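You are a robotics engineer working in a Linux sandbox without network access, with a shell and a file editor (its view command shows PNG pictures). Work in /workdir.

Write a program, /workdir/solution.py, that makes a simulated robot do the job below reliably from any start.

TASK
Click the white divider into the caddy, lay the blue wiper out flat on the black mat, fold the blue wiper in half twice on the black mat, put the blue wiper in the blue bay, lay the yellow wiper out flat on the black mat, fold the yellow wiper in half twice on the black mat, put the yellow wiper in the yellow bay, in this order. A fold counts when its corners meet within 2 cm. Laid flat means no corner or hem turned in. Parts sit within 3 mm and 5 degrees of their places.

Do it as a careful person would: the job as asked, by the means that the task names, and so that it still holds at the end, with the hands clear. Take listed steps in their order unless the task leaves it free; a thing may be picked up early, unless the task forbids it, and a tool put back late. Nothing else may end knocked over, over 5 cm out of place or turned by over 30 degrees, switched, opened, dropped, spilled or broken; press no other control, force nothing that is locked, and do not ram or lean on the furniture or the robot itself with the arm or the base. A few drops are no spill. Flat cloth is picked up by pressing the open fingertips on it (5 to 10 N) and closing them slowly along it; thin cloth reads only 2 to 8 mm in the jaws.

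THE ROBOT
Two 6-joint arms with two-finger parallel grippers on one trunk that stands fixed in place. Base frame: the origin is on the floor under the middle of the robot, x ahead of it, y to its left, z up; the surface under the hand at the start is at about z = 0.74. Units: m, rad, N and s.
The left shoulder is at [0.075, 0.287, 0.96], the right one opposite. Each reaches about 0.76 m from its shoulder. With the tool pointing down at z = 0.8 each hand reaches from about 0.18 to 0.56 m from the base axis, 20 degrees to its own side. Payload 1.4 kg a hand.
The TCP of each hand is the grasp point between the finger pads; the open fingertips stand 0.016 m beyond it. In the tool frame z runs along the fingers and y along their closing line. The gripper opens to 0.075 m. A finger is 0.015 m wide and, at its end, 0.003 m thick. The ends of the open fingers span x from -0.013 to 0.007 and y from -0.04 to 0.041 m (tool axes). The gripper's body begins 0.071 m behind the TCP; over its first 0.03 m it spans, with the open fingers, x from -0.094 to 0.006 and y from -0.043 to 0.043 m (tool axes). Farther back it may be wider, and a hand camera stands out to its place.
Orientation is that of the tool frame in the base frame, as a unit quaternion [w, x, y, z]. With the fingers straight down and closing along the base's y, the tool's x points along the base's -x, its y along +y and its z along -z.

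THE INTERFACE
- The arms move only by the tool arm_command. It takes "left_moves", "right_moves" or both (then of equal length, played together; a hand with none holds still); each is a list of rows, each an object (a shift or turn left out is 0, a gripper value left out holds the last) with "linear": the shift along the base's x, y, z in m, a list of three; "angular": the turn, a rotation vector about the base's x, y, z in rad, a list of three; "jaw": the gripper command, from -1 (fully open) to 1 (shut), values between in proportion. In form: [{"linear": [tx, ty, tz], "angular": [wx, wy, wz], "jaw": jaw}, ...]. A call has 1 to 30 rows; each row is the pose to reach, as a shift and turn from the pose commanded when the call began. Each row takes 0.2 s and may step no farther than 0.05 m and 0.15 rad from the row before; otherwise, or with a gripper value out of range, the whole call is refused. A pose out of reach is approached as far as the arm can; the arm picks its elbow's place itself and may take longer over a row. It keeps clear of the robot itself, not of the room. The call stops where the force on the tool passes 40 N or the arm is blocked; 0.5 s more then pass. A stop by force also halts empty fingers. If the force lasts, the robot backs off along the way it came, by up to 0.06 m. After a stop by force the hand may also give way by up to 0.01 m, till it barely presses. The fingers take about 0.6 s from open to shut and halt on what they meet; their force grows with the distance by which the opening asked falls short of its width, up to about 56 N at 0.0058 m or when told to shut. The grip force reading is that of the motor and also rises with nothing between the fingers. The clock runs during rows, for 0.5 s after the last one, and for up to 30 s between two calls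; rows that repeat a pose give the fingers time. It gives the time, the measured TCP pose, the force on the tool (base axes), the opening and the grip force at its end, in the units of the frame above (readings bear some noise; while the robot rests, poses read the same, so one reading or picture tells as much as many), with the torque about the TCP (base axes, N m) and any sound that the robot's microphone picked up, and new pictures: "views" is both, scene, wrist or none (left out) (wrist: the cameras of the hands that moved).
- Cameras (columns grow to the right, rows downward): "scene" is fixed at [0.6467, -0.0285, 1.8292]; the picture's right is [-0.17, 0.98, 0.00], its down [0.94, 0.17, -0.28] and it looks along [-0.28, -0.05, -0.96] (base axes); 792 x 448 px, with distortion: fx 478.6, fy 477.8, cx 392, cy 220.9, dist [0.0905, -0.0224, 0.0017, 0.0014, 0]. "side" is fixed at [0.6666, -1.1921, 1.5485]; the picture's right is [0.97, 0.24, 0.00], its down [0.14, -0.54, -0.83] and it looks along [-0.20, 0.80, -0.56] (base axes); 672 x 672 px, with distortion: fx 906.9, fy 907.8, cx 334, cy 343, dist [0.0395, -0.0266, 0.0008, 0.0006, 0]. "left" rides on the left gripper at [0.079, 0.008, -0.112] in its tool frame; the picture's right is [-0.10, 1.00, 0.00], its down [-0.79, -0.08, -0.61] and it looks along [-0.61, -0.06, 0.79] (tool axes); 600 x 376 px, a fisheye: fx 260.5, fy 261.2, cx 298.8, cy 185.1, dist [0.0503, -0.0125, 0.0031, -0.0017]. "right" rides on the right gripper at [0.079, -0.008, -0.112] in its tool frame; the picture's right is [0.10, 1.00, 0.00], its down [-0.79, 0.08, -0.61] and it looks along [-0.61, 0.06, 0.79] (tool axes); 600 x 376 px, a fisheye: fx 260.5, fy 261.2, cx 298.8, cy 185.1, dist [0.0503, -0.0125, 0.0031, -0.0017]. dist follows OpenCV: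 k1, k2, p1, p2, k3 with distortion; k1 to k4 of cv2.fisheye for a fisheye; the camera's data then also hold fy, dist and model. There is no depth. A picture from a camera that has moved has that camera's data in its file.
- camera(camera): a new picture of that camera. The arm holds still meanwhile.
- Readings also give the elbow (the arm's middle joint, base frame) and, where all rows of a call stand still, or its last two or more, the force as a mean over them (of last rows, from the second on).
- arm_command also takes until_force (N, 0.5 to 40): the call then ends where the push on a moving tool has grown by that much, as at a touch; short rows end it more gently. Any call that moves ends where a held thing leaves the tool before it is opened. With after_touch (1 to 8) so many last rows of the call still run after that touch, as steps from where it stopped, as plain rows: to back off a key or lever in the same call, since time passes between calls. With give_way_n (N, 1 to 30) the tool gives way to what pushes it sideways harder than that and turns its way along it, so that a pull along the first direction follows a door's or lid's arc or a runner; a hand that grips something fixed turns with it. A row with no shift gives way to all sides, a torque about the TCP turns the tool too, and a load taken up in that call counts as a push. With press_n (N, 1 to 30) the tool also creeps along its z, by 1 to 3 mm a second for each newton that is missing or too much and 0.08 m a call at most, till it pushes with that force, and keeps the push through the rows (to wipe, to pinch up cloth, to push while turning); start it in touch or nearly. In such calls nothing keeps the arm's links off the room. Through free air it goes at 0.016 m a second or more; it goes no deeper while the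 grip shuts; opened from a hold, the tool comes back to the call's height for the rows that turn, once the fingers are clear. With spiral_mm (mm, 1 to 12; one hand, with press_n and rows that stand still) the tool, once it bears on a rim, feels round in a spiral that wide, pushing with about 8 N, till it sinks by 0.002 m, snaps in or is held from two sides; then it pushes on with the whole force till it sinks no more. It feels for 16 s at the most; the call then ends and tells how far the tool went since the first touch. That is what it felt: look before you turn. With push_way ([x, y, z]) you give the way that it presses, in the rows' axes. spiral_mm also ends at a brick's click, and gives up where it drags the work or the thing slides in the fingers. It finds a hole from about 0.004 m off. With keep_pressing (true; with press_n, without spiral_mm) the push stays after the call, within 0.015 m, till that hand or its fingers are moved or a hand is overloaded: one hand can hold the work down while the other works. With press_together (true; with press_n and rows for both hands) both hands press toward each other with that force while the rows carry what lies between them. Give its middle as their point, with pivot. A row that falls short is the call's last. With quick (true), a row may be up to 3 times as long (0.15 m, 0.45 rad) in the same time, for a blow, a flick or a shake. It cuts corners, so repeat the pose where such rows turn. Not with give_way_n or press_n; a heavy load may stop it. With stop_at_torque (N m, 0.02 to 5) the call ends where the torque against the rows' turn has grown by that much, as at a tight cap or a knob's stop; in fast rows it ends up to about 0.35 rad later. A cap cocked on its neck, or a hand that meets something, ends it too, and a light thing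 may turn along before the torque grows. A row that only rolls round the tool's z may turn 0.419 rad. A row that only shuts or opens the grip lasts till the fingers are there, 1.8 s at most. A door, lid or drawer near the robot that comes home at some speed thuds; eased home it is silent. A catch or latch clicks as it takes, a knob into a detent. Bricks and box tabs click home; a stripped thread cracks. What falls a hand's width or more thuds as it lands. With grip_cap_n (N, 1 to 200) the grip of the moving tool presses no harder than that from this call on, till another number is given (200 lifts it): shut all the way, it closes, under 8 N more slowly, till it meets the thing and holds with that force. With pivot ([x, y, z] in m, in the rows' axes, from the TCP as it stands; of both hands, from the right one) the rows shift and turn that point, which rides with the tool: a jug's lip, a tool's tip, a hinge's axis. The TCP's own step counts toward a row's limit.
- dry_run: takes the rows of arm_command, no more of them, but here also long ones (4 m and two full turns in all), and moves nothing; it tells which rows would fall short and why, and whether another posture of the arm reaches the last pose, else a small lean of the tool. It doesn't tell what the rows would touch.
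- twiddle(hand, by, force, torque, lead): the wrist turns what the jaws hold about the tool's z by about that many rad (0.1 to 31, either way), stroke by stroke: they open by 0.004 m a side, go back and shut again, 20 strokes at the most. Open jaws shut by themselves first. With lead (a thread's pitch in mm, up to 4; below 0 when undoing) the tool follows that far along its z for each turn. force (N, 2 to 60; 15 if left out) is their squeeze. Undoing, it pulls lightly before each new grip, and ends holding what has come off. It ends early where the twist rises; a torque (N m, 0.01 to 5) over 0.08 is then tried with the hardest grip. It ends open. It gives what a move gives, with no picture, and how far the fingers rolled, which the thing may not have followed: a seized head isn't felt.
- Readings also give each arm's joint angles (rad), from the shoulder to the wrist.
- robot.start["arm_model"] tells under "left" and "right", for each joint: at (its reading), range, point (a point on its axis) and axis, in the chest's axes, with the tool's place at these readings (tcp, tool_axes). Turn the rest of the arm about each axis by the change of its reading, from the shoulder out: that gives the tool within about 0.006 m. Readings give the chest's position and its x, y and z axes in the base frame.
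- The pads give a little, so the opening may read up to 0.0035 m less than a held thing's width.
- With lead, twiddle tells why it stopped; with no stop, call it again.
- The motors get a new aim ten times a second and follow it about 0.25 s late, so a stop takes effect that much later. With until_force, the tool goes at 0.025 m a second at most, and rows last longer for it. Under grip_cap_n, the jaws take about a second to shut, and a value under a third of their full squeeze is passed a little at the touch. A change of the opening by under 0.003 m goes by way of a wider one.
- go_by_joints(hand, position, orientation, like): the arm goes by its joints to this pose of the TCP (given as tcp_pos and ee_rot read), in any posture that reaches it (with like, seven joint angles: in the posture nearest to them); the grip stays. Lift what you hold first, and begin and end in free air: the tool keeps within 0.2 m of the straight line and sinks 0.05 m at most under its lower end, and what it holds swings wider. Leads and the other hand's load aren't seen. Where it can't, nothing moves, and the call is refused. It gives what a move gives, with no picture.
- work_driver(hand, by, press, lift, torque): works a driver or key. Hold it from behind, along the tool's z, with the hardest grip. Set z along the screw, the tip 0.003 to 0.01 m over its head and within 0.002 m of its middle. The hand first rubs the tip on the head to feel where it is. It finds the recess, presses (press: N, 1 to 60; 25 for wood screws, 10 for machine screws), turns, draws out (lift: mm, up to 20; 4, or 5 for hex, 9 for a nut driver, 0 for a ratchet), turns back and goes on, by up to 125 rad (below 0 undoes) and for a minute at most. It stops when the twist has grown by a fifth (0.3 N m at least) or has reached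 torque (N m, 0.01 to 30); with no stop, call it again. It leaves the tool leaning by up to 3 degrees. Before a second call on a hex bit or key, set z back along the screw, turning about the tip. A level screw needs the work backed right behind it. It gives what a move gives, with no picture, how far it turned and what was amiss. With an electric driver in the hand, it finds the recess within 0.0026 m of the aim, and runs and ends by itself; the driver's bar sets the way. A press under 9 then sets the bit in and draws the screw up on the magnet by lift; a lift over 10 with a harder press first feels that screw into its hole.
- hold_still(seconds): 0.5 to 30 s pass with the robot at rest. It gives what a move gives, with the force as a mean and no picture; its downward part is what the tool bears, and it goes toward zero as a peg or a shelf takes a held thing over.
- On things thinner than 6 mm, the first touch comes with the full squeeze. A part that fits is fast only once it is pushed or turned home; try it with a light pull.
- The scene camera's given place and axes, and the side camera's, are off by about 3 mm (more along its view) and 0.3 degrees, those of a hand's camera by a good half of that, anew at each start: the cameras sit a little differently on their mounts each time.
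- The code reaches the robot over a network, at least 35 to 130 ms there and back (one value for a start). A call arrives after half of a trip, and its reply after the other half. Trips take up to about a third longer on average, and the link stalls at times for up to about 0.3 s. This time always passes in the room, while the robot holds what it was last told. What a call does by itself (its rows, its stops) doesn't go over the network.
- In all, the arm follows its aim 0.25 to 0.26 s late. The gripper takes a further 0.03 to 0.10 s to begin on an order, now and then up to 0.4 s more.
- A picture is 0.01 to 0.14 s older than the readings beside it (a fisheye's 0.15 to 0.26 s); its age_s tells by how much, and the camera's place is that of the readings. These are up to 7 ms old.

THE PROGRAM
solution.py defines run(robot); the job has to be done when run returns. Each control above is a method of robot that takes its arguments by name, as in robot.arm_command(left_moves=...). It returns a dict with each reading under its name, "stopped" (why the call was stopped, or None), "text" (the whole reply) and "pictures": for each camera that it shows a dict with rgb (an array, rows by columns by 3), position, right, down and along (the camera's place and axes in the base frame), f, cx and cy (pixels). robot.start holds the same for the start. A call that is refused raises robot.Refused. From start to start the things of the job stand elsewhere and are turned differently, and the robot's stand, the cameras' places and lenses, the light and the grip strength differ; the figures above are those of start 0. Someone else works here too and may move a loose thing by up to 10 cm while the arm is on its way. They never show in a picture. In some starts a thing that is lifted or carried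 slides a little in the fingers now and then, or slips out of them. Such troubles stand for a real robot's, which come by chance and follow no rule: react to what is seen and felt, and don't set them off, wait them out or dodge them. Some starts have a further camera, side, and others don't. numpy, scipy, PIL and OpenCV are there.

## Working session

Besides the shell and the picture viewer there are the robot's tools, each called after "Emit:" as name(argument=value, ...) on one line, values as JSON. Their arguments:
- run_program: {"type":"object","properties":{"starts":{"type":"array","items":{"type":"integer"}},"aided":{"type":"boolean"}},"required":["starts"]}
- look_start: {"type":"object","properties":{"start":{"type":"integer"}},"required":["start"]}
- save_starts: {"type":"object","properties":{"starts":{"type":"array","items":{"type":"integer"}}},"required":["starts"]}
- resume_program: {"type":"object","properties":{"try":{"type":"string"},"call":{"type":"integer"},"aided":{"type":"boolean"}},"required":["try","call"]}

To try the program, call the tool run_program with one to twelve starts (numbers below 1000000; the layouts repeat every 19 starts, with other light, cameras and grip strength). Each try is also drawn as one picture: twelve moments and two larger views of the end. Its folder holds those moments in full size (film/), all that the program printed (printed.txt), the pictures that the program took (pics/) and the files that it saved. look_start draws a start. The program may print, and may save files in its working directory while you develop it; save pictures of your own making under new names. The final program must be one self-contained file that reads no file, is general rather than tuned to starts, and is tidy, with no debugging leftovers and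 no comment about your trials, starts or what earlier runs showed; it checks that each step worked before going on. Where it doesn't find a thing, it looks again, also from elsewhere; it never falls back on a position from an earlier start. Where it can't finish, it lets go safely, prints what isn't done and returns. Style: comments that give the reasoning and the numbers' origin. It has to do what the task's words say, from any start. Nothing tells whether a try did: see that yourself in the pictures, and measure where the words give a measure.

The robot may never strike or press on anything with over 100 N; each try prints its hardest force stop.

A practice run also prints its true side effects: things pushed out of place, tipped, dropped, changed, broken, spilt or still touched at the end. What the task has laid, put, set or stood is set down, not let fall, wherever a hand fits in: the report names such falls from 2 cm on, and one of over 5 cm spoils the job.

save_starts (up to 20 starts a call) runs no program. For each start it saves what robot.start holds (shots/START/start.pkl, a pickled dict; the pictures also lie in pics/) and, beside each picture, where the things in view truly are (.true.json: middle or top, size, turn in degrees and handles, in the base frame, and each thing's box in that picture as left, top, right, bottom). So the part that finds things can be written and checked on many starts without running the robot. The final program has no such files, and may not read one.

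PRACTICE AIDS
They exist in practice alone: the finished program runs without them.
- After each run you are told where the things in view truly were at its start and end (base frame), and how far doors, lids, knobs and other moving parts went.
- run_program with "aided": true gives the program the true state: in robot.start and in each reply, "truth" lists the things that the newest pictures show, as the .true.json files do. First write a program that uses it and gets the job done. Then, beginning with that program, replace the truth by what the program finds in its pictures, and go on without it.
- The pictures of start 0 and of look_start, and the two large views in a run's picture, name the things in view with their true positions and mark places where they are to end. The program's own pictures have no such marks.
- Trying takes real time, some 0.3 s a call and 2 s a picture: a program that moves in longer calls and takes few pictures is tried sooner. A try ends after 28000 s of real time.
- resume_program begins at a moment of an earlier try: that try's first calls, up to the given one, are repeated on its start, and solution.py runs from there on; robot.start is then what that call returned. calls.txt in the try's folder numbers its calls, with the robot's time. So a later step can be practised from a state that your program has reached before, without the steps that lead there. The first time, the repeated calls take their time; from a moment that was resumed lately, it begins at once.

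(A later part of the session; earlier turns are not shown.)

View /workdir/tmp/a.png

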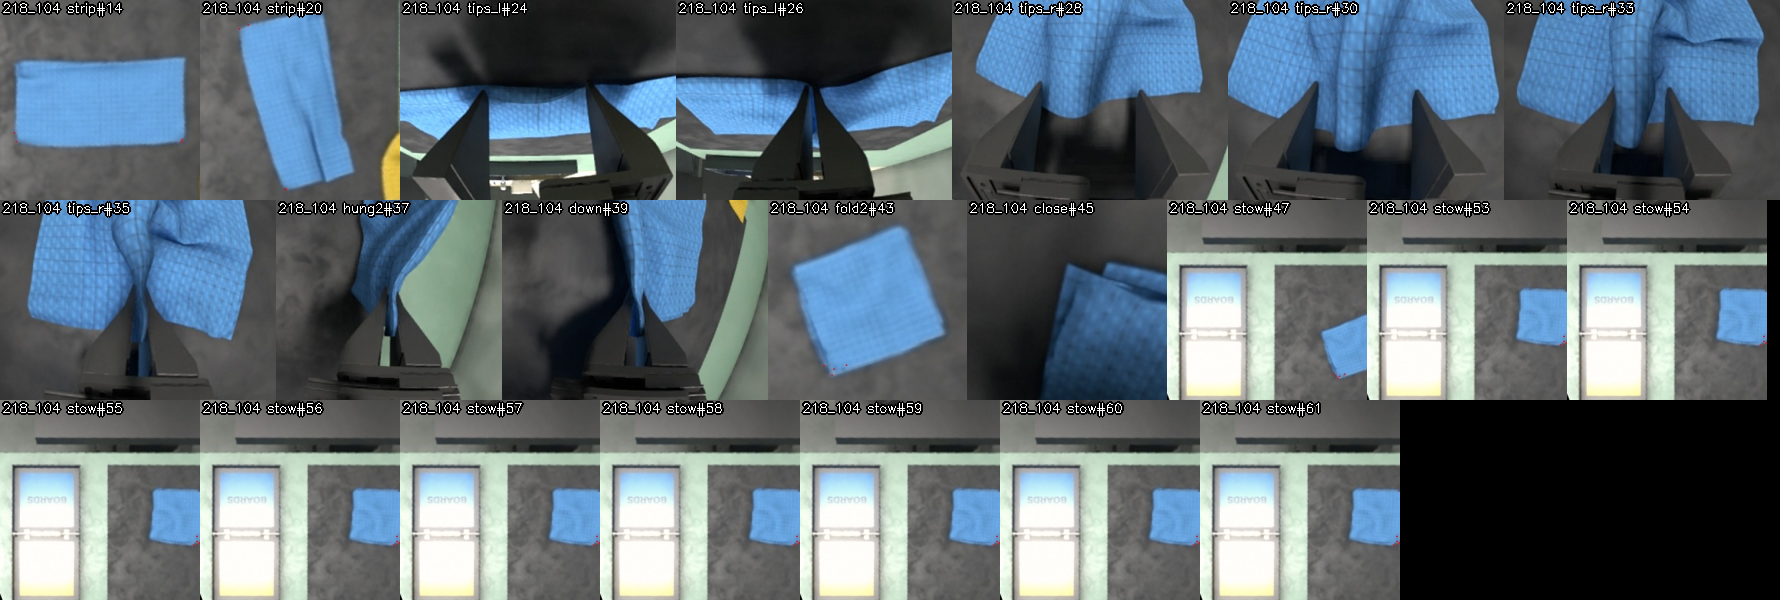

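```bash
cd /workdir; wc -l parts/*; cat parts/85_stow*; tail -30 runs/218*/log.txt
```

```text
  132 parts/10_geometry.py
   98 parts/20_landmarks.py
  336 parts/30_arms.py
  187 parts/40_bench.py
  202 parts/50_divider.py
  145 parts/60_outline.py
  200 parts/70_handling.py
  218 parts/75_flat.py
  199 parts/80_fold.py
  138 parts/85_stow.py
 1855 total


class ShakeOut(Handling):
    """Undo a poor fold: hung from a corner of its top ply, the wiper falls open."""

    def run(self):
        hand, drop = self.hand["right"], WIPER_SIDE * 2 ** 0.5 - 0.05
        quad = Quad(self.see())
        corner = quad.corners[1]  # after either fold, the far right one is the cloth's own
        spot = corner + 0.05 * unit(quad.middle - corner)
        self.pinch({"right": hand.pose(self.surface(spot) + PLY * UP, hand.bearing(spot), 10)})
        self.trail("right", drop)


class Stow(Handling):
    """Tow the folded wiper by its second crease over the caddy's wall: so it cannot fall open."""

    PLIES = 4
    HOLD = 0.0  # this opening holds the crease with about 5 N and does not shift its plies

    def __init__(self, work, colour):
        super().__init__(work, colour)
        self.crease = 180  # the heading in which the second crease lies from the wiper's middle
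        self.bay = self.way = None

    def run(self):
        bench = self.bench
        bench.empty_bays.remove(self.colour)
        for _ in range(P.get("stows",10)):
            cam = self.work.overview()
            bench.find_caddy(cam)
            self.bay, self.way = bench.bay(self.colour), wrap(bench.caddy_angle, 180) - 90
            self.outline, overhang = Outline.find(cam, bench, self.colour), self.overhang(cam)
            DEBUG("stow", self, cam, overhang)
            if not overhang and not self.outline:
                return
            try:
                if overhang:
                    self.free(overhang)
                elif self.line_up(Quad(self.outline)):
                    self.tow(Quad(self.outline))
            except Trouble as trouble:
                print(f"Putting the {self.colour} wiper away: {trouble}; trying again.")
                self.put_down()
        raise Trouble("it is not inside its bay")

    def overhang(self, cam):
        """How far the cloth reaches back over the wall that it is towed across; 0 if it is off it."""
        view = TopView(cam, self.bay - 0.25, self.bay + 0.25, CADDY_RIM_Z, 0.002)
        points = view.points[morph(cloth_mask(view, self.colour), cv2.MORPH_OPEN, 2)]
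        back = (self.bay - points) @ toward(self.way) - CADDY_SIZE[1] / 2
        return back.max() if np.sum((back > 0.004) & (back < 0.01)) > 5 else 0

    def free(self, overhang):
        """Slide cloth that lies across the wall off it, to the side on which most of it lies."""
        wall, inside = -CADDY_SIZE[1] / 2, WIPER_SIDE / 2 - overhang
        stroke = (wall + inside - 0.04, 0.05) if inside > 0.06 else (wall - overhang + 0.02, -0.26)
        self.outline = None
        self.slide({"right": self.along("right", self.bay + np.outer(stroke, toward(self.way)))})

    def line_up(self, quad):
        """Whether it lies before its bay with the crease ahead. If not, it is slid there."""
        self.crease += wrap(quad.angle - self.crease, 90)
        way = toward(self.way)
        place = self.bay - way * max((self.bay[1] + 0.05) / way[1], 0.3)
        place[0] = np.clip(place[0], 0.33, 0.5)  # as far as both hands can bring it
        angle = wrap(heading(self.bay - 0.1 * way - place) - self.crease)
        print("TEST stage", round(angle), quad.middle - place)
        if abs(angle) < 15 and norm(quad.middle - place) < 0.04:
            return True
        spots = quad.middle + np.outer([0.065, -0.065], toward(90 - angle / 2))
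        self.turn(quad.middle, place, spots, angle, 3)
        self.crease += angle
        return False

    def tow(self, quad):
        hand, way = self.hand["right"], toward(self.way)
        edge = quad.corners[np.argsort(quad.corners @ toward(self.crease))[2:]].mean(0)
        pin = self.surface(edge - P["sbite"] * toward(self.crease) + P["aside"] * toward(self.crease - 90))
        bay = self.bay + P["aside"] * toward(self.way - 90)
        # It swings round behind the hand like a trailer, on a curve that leaves along the
        # crease's heading and ends square to the wall.
        gate = bay - 0.15 * way
        reach = norm(gate - pin) / 3
        knots = np.array([pin, pin + reach * toward(self.crease), gate - reach * way, gate])
        poses = [(at(np.array([(1 - t) ** 3, 3 * t * (1 - t) ** 2, 3 * t * t * (1 - t), t ** 3]) @ knots,
                     MAT_Z + P["towz"]), mix(self.crease, self.way, min(1.3 * t, 1)) + 90) for t in np.linspace(0, 1, 8)]
        # Lifted by the time it gets to the wall, the crease goes on nearly to the far wall.
        poses += [(at(bay + ahead * way, CADDY_FLOOR_Z + height), self.way + 90) for ahead, height in
                  ((-0.11, P["over"]), (-0.03, P["over"]), (0.03, 0.04), (P["end"], 0.018))]
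        tilt = max(need(hand.least_tilt(*pose), "the bay is out of reach") for pose in poses)
        print("TEST tow tilt", tilt)
        self.scoop({"right": Scoop(pin - 3 * PLY * UP, self.crease, poses[0][1], tilt, P["sbite"])}, self.HOLD)
        poses = [(place, tool(yaw, tilt)) for place, yaw in poses]
        self.carry({"right": poses[:-3]}, speed=0.06, views="wrist")
        self.crease = self.way
        self.arms.look("right")
        DEBUG("wall", self)
        self.carry({"right": poses[-3:]}, speed=0.06, rest=2)
        DEBUG("in", self)
        self.let_go(["right"], 0.03)


def fold_neatly(work, colour):
    for _ in range(P.get("tries", 5)):
        LayFlat(work, colour).run()
        try:
            FirstFold(work, colour).run()
            return SecondFold(work, colour).run()
        except Trouble as trouble:
            print(f"Folding the {colour} wiper: {trouble}; starting over.")
        shake = ShakeOut(work, colour)
        for _ in range(3):
            shake.put_down()
            try:
                shake.run()
                break
            except Trouble as trouble:
                print(f"Unfolding the {colour} wiper: {trouble}.")
    raise Trouble("its corners do not meet")


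def run(robot):
    steps = [("click the divider in", lambda: DividerStep(work).run())]
    for colour in BAYS:
        steps += [(f"lay out and fold the {colour} wiper", lambda c=colour: fold_neatly(work, c)),
                  (f"put the {colour} wiper in its bay", lambda c=colour: Stow(work, c).run())]
    work = None
    try:
        work = Workplace(robot)
        while steps:
            steps[0][1]()
            print("Done:", steps.pop(0)[0])
    except (Trouble, robot.Refused) as trouble:
        print(f"Giving up: {trouble}. Not done: {'; '.join(name for name, _ in steps)}.")
        if work:
            Handling(work, None).put_down()
            work.park()
Putting the blue wiper away: the bay is out of reach; trying again.
REC 25 stow
TEST stage -2 [ 0.0145 -0.0014  0.0015]
Putting the blue wiper away: the bay is out of reach; trying again.
REC 26 stow
TEST stage -2 [ 0.0144 -0.0014  0.0015]
Putting the blue wiper away: the bay is out of reach; trying again.
REC 27 stow
TEST stage -2 [ 0.0144 -0.0016  0.0015]
Putting the blue wiper away: the bay is out of reach; trying again.
REC 28 stow
TEST stage -2 [ 0.0145 -0.0015  0.0015]
Putting the blue wiper away: the bay is out of reach; trying again.
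REC 29 stow
TEST stage -2 [ 0.0145 -0.0016  0.0015]
Putting the blue wiper away: the bay is out of reach; trying again.
REC 30 stow
TEST stage -2 [ 0.0143 -0.0017  0.0015]
Putting the blue wiper away: the bay is out of reach; trying again.
Traceback (most recent call last):
  File "/workdir/dev.py", line 36, in g
    try: f(Spy(robot))
         ~^^^^^^^^^^^^
  File "solution.py", line 5, in run
    fix_start(robot); w=Workplace(robot); P.update(most=0.2); FirstFold(w,'blue').run(); SecondFold(w,'blue').run(); Stow(w,'blue').run()
                                                                                                                     ~~~~~~~~~~~~~~~~~~^^
  File "/workdir/parts/85_stow.py", line 45, in run
    raise Trouble("it is not inside its bay")
dev.Trouble: it is not inside its bay
```

```bash
cd /workdir; cat parts/80_fold*; cat parts/70_handling*
```

```text
class FirstFold(Handling):
    """Lift the flat wiper by the middles of its side hems: its halves then hang equally long."""

    def run(self):
        quad = Quad(self.see())
        DEBUG("flat", self, quad)
        middles = {"left": quad.corners[2:].mean(0), "right": quad.corners[:2].mean(0)}
        across = heading(middles["left"] - middles["right"])
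        self.pinch({name: self.hand[name].pose(
            self.surface(middles[name] - SIDE[name] * MARGIN * toward(across)),
            across - 90 - 90 * SIDE[name], 15) for name in HANDS},
            {name: [(quad.corners[i], quad.outs[i]) for i in ends] for name, ends in zip(HANDS, ((2, 3), (0, 1)))})
        drop = WIPER_SIDE / 2 - 0.01
        crease = self.on_mat(SecondFold.PLACE - [0.02, 0, 0], WIPER_SIDE / 2, WIPER_SIDE)
        crease[0] -= WIPER_SIDE / 4 - 0.01

        def path(*stations):
            return {name: [self.hand[name].leaning(
                crease + [ahead, SIDE[name] * (WIPER_SIDE / 2 - MARGIN + 0.004), height],
                tool(-90 * SIDE[name], 15)) for ahead, height in stations] for name in HANDS}

        self.arms.rise(HANDS, 0.06, speed=0.08)
        self.carry(path((drop - 0.03, drop + 0.025), (drop + 0.12, drop + 0.02)), speed=0.08, rest=4)
        DEBUG("hung1", self)
        self.carry(path((drop + 0.04, drop - 0.012), (drop - 0.02, drop - 0.04), (0.02, 0.014),
                        (0, 0.007)), speed=0.07)
        self.let_go(HANDS, 0.035)
        self.check()

    def check(self):
        """Corners that miss each other by 2 cm lengthen the strip by that, or widen it by half."""
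        quad = Quad(self.see())
        print("TEST fold1", round(self.outline.share, 3), (quad.sides * 1e3).round(), (quad.bluntness * 1e3).round(), round(quad.waviness * 1e3))
        DEBUG("fold1", self, quad)
        across = 2 * (quad.sides[::2].max() - WIPER_SIDE / 2 + PLY)
        need(np.hypot(max(across, 0), quad.sides[1] - WIPER_SIDE) < 0.02 and self.outline.share > 0.45,
             "the corners of the first fold do not meet")


class SecondFold(Handling):
    """Gather the strip's middle into a ruck, lift it by that, and draw its halves out together.

    So no finger comes near the corners, where a grip would leave a lasting crease.
    """

    PLIES = 2
    # Lying so, the strip is within both hands' reach from its sides, and of their wrists' roll.
    PLACE, ANGLE = np.array([0.44, -0.03, MAT_Z]), 12
    INSET, WIDE, RUCK = 0.02, OPEN - 0.001, 0.036

    def run(self):
        quad = self.line_up()
        self.take_crease(quad)
        drop = self.take_hems(quad)
        self.lay(quad, drop)
        self.check()

    def line_up(self):
        """Turn the strip clockwise to lie ahead, with its open side on the right."""
        wish = np.maximum(self.PLACE, self.bench.mat - [1, 0.04, 1])  # room beside the caddy
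        place = self.on_mat(wish, WIPER_SIDE, WIPER_SIDE / 2)
        for _ in range(4):
            quad = Quad(self.see())
            angle = quad.angle + 90 * (quad.sides[1] > quad.sides[0])
            DEBUG("strip", self, quad)
            if abs(angle - self.ANGLE) < 7 and np.all(abs(quad.middle - place) < (0.02, 0.03, 1)):
                return quad
            spots = quad.middle + spun([[0.07, 0.04, 0], [-0.09, -0.04, 0]], angle)
            self.turn(quad.middle, place, spots, self.ANGLE - angle)
        raise Trouble("the strip cannot be turned")

    def around_tips(self, name, quad):
        """The fingertips' place, and the cloth that the hand sees from there in the strip's axes."""
        cam = self.arms.look(name)
        tip = cam["hand"][0]
        view = TopView(cam, tip - (0.2, 0.11, 0), tip + (0.2, 0.11, 0), MAT_Z + 2 * PLY, 0.0007)
        points = view.points[morph(cloth_mask(view, self.colour), cv2.MORPH_OPEN, 2)]
        need(len(points) > 1000, "the strip is not in view")
        DEBUG("tips", self, cam, name)
        return tip, spun(points - tip, -quad.angle)

    def open_corners(self, quad):
        """The far and the near end of the open side, from the right fingertips."""
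        points = self.around_tips("right", quad)[1]
        corners = np.array([points[np.argsort(points @ [end, -1, 0])[-3:]].mean(0) for end in (1, -1)])
        print("TEST corners", (corners[:, :2] * 1e3).round().tolist())
        return corners

    def step_along(self, name, quad, step, height, **options):
        """Lift the fingertips off, shift them along the strip, and stop them this much higher."""
        need(abs(step) < 0.025, "it has been moved")
        tip, turn = self.arms.commanded[name]
        self.arms.glide({name: [(tip + share * step * toward(quad.angle) + z * UP, turn)
                                for share, z in ((0, 0.01), (1, 0.016), (1, height))]},
                        speed=0.05, **options)

    def centre(self, name, quad, miss, force):
        """Step the pressing fingertips along the strip till miss() says they span its middle."""
        for _ in range(3):
            step = miss()
            if abs(step) < 0.002:
                return
            self.step_along(name, quad, step, 0.004)
            self.arms.stay([name], [None] * 4, press_n=force, views="wrist")

    def take_crease(self, quad):
        ends = quad.corners[2:]

        def miss():
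            """Told once by the landmarks, and once by the strip's two ends where both show."""
            tip, points = self.around_tips("left", quad)
            along = points[np.abs(points[:, 1]) < 0.008, 0]
            told = [(ends.mean(0) - tip) @ toward(quad.angle)]
            if len(along) and abs(np.ptp(along) - quad.sides[2]) < 0.008:
                told.append((along.min() + along.max()) / 2)
            return np.mean(told)

        spot = self.surface(ends.mean(0) - self.INSET * toward(quad.angle + 90))
        self.touch({"left": (spot, tool(quad.angle - 90, 29))}, P["lwide"], 6)
        self.centre("left", quad, miss, 6)
        self.arms.stay(["left"], [*np.linspace(P["lwide"], 0, 9)[1:], 0, 0], press_n=6)
        DEBUG("crease", self, quad)
        self.check_grip(["left"])

    def take_hems(self, quad):
        """Gives the length that is left free on either side of the right hand's grip."""
        arms, across = self.arms, toward(quad.angle + 90)
        held, left = arms.where("left")[0], tool(quad.angle - 90, LOW_TILT)
        self.carry({"left": (held + P["up"] * UP, left)}, speed=0.06)
        right = tool(quad.angle - 90, -35)
        over = at(quad.corners[:2].mean(0) + 0.01 * across, MAT_Z + 0.055)
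        need(arms.travel({"right": (over, right)}, gap=self.WIDE, views="wrist"), "a hand could not get there")
        tip, points = self.around_tips("right", quad)
        middle = (points[:, 0].min() + points[:, 0].max()) / 2
        hem = max(points[np.abs(points[:, 0] - middle - side * 0.047) < 0.003, 1].min(initial=0.04)
                  for side in (1, -1))
        spot = at(tip + spun([middle, hem + self.INSET, 0], quad.angle), MAT_Z + 0.01)
        need(arms.move({"right": [(spot + height * UP, right) for height in (0.03, 0)]}, speed=0.05),
             "a hand was blocked")

        def miss():
            return self.open_corners(quad)[:, 0].mean() + P["bias"]

        arms.stay(["right"], [None] * 4, press_n=P["F"], views="wrist")
        self.centre("right", quad, miss, P["F"])
        arms.stay(["right"], np.linspace(self.WIDE, P["ruck"], 6)[1:], press_n=P["F"])
        self.carry({"left": (held + P["pull"] * across + 0.008 * UP, left)}, speed=0.06)
        DEBUG("ruck", self, quad)
        step, height = miss(), P["hover"]
        for _ in range(4):
            self.step_along("right", quad, step, height, gap=self.RUCK)
            arms.stay(["right"], [0.024, 0.012, 0, 0, 0], views="wrist")
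            corners = self.open_corners(quad)
            step, height = corners[:, 0].mean() + P["bias"], 0
            DEBUG("held", self, quad)
            if abs(step) < 0.002:
                break
            arms.stay(["right"], [0.02, self.RUCK])
        else:
            arms.stay(["right"], [0.024, 0.012, 0, 0, 0])
        self.check_grip(HANDS)
        return np.ptp(corners[:, 0]) / 2 - 0.004

    def lay(self, quad, drop):
        arms, drops = self.arms, {"left": (WIPER_SIDE - P["lwide"]) / 2 + 0.005, "right": drop}
        middle = self.on_mat(at((0.41, quad.middle[1] - 0.01), MAT_Z), WIPER_SIDE / 2 + 0.02, WIPER_SIDE / 2)
        turns = {"left": tool(quad.angle - 90, 33), "right": tool(quad.angle - 85, -28)}

        def pose(name, ahead, height, slope):
            """slope: how far the cloth below the grips has swung from hanging to trailing."""
            along = Rotation.from_euler("y", -slope, degrees=True).apply(-UP) * (0.11 - drops[name])
            place = along + [ahead, SIDE[name] * (quad.sides[1::2].mean() / 2 - self.INSET - P["slack"]), height]
            return self.hand[name].leaning(middle + spun(place, quad.angle),
                                           lean(turns[name], quad.angle + 180, min(slope, P["roll"])))

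        def path(*stations):
            return {name: [pose(name, *station) for station in stations] for name in HANDS}

        start = (quad.middle - middle) @ toward(quad.angle)
        self.carry(path((start, 0.08, 0), (start + 0.02, 0.15, 0), (0.175, 0.145, 0)), speed=0.07, rest=4)
        DEBUG("hung2", self)
        self.carry(path((0.11, 0.1, 10), (0.04, 0.075, 25), (-0.03, 0.022, 70), (-0.04, 0.014, 85)), speed=0.07)
        DEBUG("down", self)
        arms.stay(HANDS, [0.022, 0.032, 0.032])
        arms.glide({name: (tip - turn.apply([0, 0, 0.05]), turn) for name, (tip, turn) in arms.commanded.items()},
                   speed=0.05, gap=0.035)
        arms.move({name: self.hand[name].leaning(arms.where(name)[0] + [0, 0.04 * SIDE[name], 0.06],
                                                 tool(-60, 10)) for name in HANDS})

    def check(self):
        quad = Quad(self.see())
        DEBUG("fold2", self, quad)
        need(quad.sides.max() < P["most"] and self.outline.share > 0.2, "the corners of the second fold do not meet")


P = dict(F=8, bias=0.0015, up=0.055, pull=0.012, roll=30, hover=0.003, ruck=0.036, lwide=0.074, slack=0.0,
         most=0.158, tries=5, shear=0.003, sbite=0.031, aside=0.0, towz=0.03, over=0.06, end=0.065, rounds=40)


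# ----------------------------------------------------------------------------------------------
# Handling cloth with the fingertips.
# ----------------------------------------------------------------------------------------------

PINCH = 0.04  # the least opening that gathers a ridge tall enough to hold
MARGIN = 0.016  # nearer to a hem, a closing finger slides off it
HOVER = 0.07  # from here a hand's camera sees both the cloth and enough landmarks
BITE = 0.028  # of a hem, this much makes a loop that holds, yet springs flat when let go
RELEASE = 0.028  # let go this high, a held hem has room to uncurl; the rest lies already
BETWEEN_HANDS = np.array([0.435, -0.03, MAT_Z])  # here they can face each other clear of the trunk


class Scoop:
    """A grip on an edge: one finger pins the cloth, the other sweeps the edge up against it."""

    def __init__(self, pin, out, yaw, tilt, bite=BITE):
        self.pin, self.out, self.yaw, self.tilt = pin, out, yaw, tilt
        self.gap = bite + 0.012
        self.shut = pin, tool(yaw, tilt)

    def pose(self, misses):
        """Rolled by 2 degrees, the sweeping finger stands a ply lower than the other. A miss
        mostly means that the other stood on several plies, seldom that it did not pin."""
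        return (self.pin + toward(self.out) * self.gap / 2,
                lean(self.shut[1], self.out, (2, 8, 5, 0.5)[misses % 4]))


class Handling:
    """The moves from which a wiper's steps are made."""

    PLIES = 1

    def __init__(self, work, colour):
        self.work, self.arms, self.bench, self.colour = work, work.arms, work.bench, colour
        self.hand = work.arms.hand
        self.outline = self.other = self.doubted = None
        self.missed = []  # where scoops have come up empty

    def see(self):
        for cam in self.work.viewpoints("left"):
            self.outline = Outline.find(cam, self.bench, self.colour)
            self.other = Outline.find(cam, self.bench, "yellow") if self.colour == "blue" else None
            if self.outline:
                return self.outline
        raise Trouble("it is nowhere to be seen")

    def on_mat(self, wish, length, width):
        """The place nearest to wish for a piece this size: on the mat, clear of the other wiper."""
        places = TopView.grid(wish - 0.25, wish + 0.25, MAT_Z, 0.005).reshape(-1, 3)
        corners = places[:, None] + rectangle(np.zeros(3), length, width, 0)
        lack = np.maximum(0.02 - depth_inside(self.bench.mat_outline, corners).min(1), 0)
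        if self.other:
            clear = np.abs(self.other.points[::4, :2] - places[:, None, :2]) - (length / 2, width / 2)
            lack += 0.5 * np.maximum(0.04 - clear.max(-1).min(-1), 0)
        return places[np.argmin(norm(places - wish, axis=1) + 6 * lack)]

    def lies_on_mat(self, quad):
        return depth_inside(self.bench.mat_outline, quad.corners).min() > 0.002

    def surface(self, point):
        return at(point, self.bench.ground(point) + PLY * (self.PLIES - 0.5))

    def still_there(self, cam, point):
        """Whether a hand's camera shows the cloth round a point as the outline has it."""
        view = TopView(cam, point - 0.04, point + 0.04, self.outline.view.z, 0.001)
        expected = sample(self.outline.mask.astype(np.float32), self.outline.view.cell(view.points))
        _, found = hue(view, self.colour)  # in the hand's shadow it falls to a third
        missing, extra = (morph(wrong & view.seen, cv2.MORPH_OPEN, 3).sum() / (view.seen.sum() + 1)
                          for wrong in ((found < 0.2) & (expected > 0.5),
                                        (found > 0.6) & (expected < 0.5)))
        print("TEST still", round(missing, 2), round(extra, 2))
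        # Seen aslant, a heap also covers ground behind it. If the next overview shows the wiper
        # where it was, the alarm is not believed again.
        unmoved = self.doubted is not None and norm(self.doubted - self.outline.middle) < 0.004
        if unmoved or (missing < 0.1 and extra < 0.2):
            return True
        self.doubted = self.outline.middle
        return False

    def touch(self, poses, gap, force, marks=None):
        """Set the open fingertips on the cloth and press.

        Where marks gives a hand a corner and its heading, the hand keeps its distance from that
        corner as its own camera shows it, which is three times as sharp as the scene camera.
        """
        arms, poses = self.arms, dict(poses)
        over = {name: self.hand[name].leaning(tip + HOVER * UP, turn)
                for name, (tip, turn) in poses.items()}
        need(arms.travel(over, gap=gap, views="wrist"), "a hand could not get there")
        for name, (tip, turn) in poses.items():
            cam = arms.look(name)
            need(self.outline is None or self.still_there(cam, tip), "it has been moved")
            if marks and name in marks:
                offs = [at(corner_in(cam, self.colour, corner, out) - corner, 0)
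                        for corner, out in listed(marks[name])]
                DEBUG("mark", self, cam, name, listed(marks[name]), offs)
                poses[name] = tip + np.clip(offs, -0.012, 0.012).mean(0), turn
        down = {name: [self.hand[name].leaning(tip + height * UP, turn) for height in (0.02, 0.008)]
                for name, (tip, turn) in poses.items()}
        need(arms.move(down, speed=0.06), "a hand was blocked")
        arms.stay(poses, [None] * 6, press_n=force)

    def pinch(self, poses, marks=None):
        self.touch(poses, PINCH, 7, marks)
        self.arms.stay(poses, [PINCH * 2 / 3, PINCH / 3, 0, 0], press_n=7)
        self.tighten(poses)
        self.check_grip(poses)

    def scoop(self, grips, hold=0.0, force=8, marks=None):
        arms, rows = self.arms, {}
        self.touch({name: grip.pose(sum(norm(pin - grip.pin) < 0.04 for pin in self.missed)) for name, grip in grips.items()},
                   {name: grip.gap for name, grip in grips.items()}, force, marks)
        DEBUG("pressed", self, grips)
        for name, grip in grips.items():
            tip, turn = arms.commanded[name]
            rows[name] = [(tip - toward(grip.out) * 0.45 * (grip.gap - gap), turn, gap)
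                          for gap in (*np.linspace(grip.gap, hold, 6)[1:], hold)]
        arms.play(rows, press_n=force)
        if not hold:
            self.tighten(grips)
        DEBUG("scooped", self, grips)
        self.missed += [grip.pin for name, grip in grips.items() if not self.holds(name)]
        self.check_grip(grips)

    def tighten(self, names):
        """Fingers that rub on the mat are slow: give them time to reach their full squeeze."""
        if min(map(self.arms.squeeze, names)) < 25:
            self.arms.stay(names, [0, 0])

    def holds(self, name):
        """Shut on a ridge of cloth the jaws read 2 mm, and under 0.5 mm on nothing."""
        return self.arms.gap(name) > 0.0005

    def check_grip(self, names):
        need(all(map(self.holds, names)), "it is not in the fingers")

    def carry(self, ways, **options):
        need(self.arms.move(ways, **options), "a hand could not go on")
        self.check_grip(ways)

    def let_go(self, names, gap=0.05):
        self.arms.stay(names, [gap / 2, gap, gap])
        self.arms.rise(names, 0.05)

    def put_down(self):
        """Lower whatever a hand still holds to the bench, and free the hands."""
        arms = self.arms
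        poses = {name: arms.where(name) for name in HANDS}
        busy = [name for name in HANDS if norm(poses[name][0] - PARKED[name][0]) > 0.05]
        holding = [name for name in busy if arms.gap(name) < 0.02
                   and poses[name][0][2] > TABLE_Z + 0.03]
        if holding:
            shift = self.bench.mat[0] - 0.07 - np.mean([poses[name][0][0] for name in holding])
            arms.move({name: self.hand[name].leaning(at(poses[name][0] + [shift, 0, 0], MAT_Z + 0.015),
                                                     tool(tool_angles(poses[name][1])[0], 15))
                       for name in holding}, speed=0.1)
        if busy:
            arms.stay(busy, [0.02, 0.05, 0.05])
            arms.rise(busy, HOVER)

    def trail(self, name, drop):
        """Lift what one hand holds till it hangs free, and lay it out toward that hand's side."""
        hand, middle = self.hand[name], self.on_mat(BETWEEN_HANDS, WIPER_SIDE, WIPER_SIDE)

        def path(*stations):
            places = [middle + [0, aside * SIDE[name], height] for aside, height in stations]
            return {name: [hand.pose(place, hand.bearing(place), 10) for place in places]}

        self.arms.rise([name], 0.06)
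        self.carry(path((-0.03, 0.2), (-0.1, drop + 0.02)), rest=5)
        DEBUG("shaken", self)
        self.carry(path((-0.08, drop - 0.08), (0.13, 0.04), (0.16, RELEASE)), speed=0.1)
        self.let_go([name])

    def slide(self, ways, marks=None):
        """Press lightly and push the cloth along: it clings to the pads more than to the mat."""
        self.touch({name: way[0] for name, way in ways.items()}, 0.005, 5, marks)
        sunk = {name: (self.arms.where(name)[0] - way[0][0]) * UP for name, way in ways.items()}
        self.arms.move({name: [(tip + sunk[name], turn) for tip, turn in way[1:]]
                        for name, way in ways.items()}, speed=0.05, press_n=3, rest=1)
        self.arms.rise(ways, HOVER)

    def along(self, name, path):
        """Poses for sliding along a path, with the hand as it points from its shoulder."""
        yaw = self.hand[name].bearing(np.mean(path, 0))
        return [self.hand[name].pose(self.surface(place), yaw, 10) for place in path]

    def turn(self, middle, goal, spots, angle, lag=9):
        """Slide the whole wiper round by angle and its middle to goal, with a hand on each spot.

        The fingers turn with it. Side by side the wrists need 15 cm, so they lean apart.
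        """
        angle += np.clip(angle, -1, 1) * min(abs(angle), lag)
        self.slide({name: [self.hand[name].leaning(
            self.surface(mix(middle, goal, share) + spun(spot - middle, share * angle)),
            tool(yaw, 10, 12 * SIDE[name]))
            for share, yaw in np.linspace((0, -angle / 2), (1, angle / 2), 7)]
            for name, spot in zip(HANDS, spots)})
```

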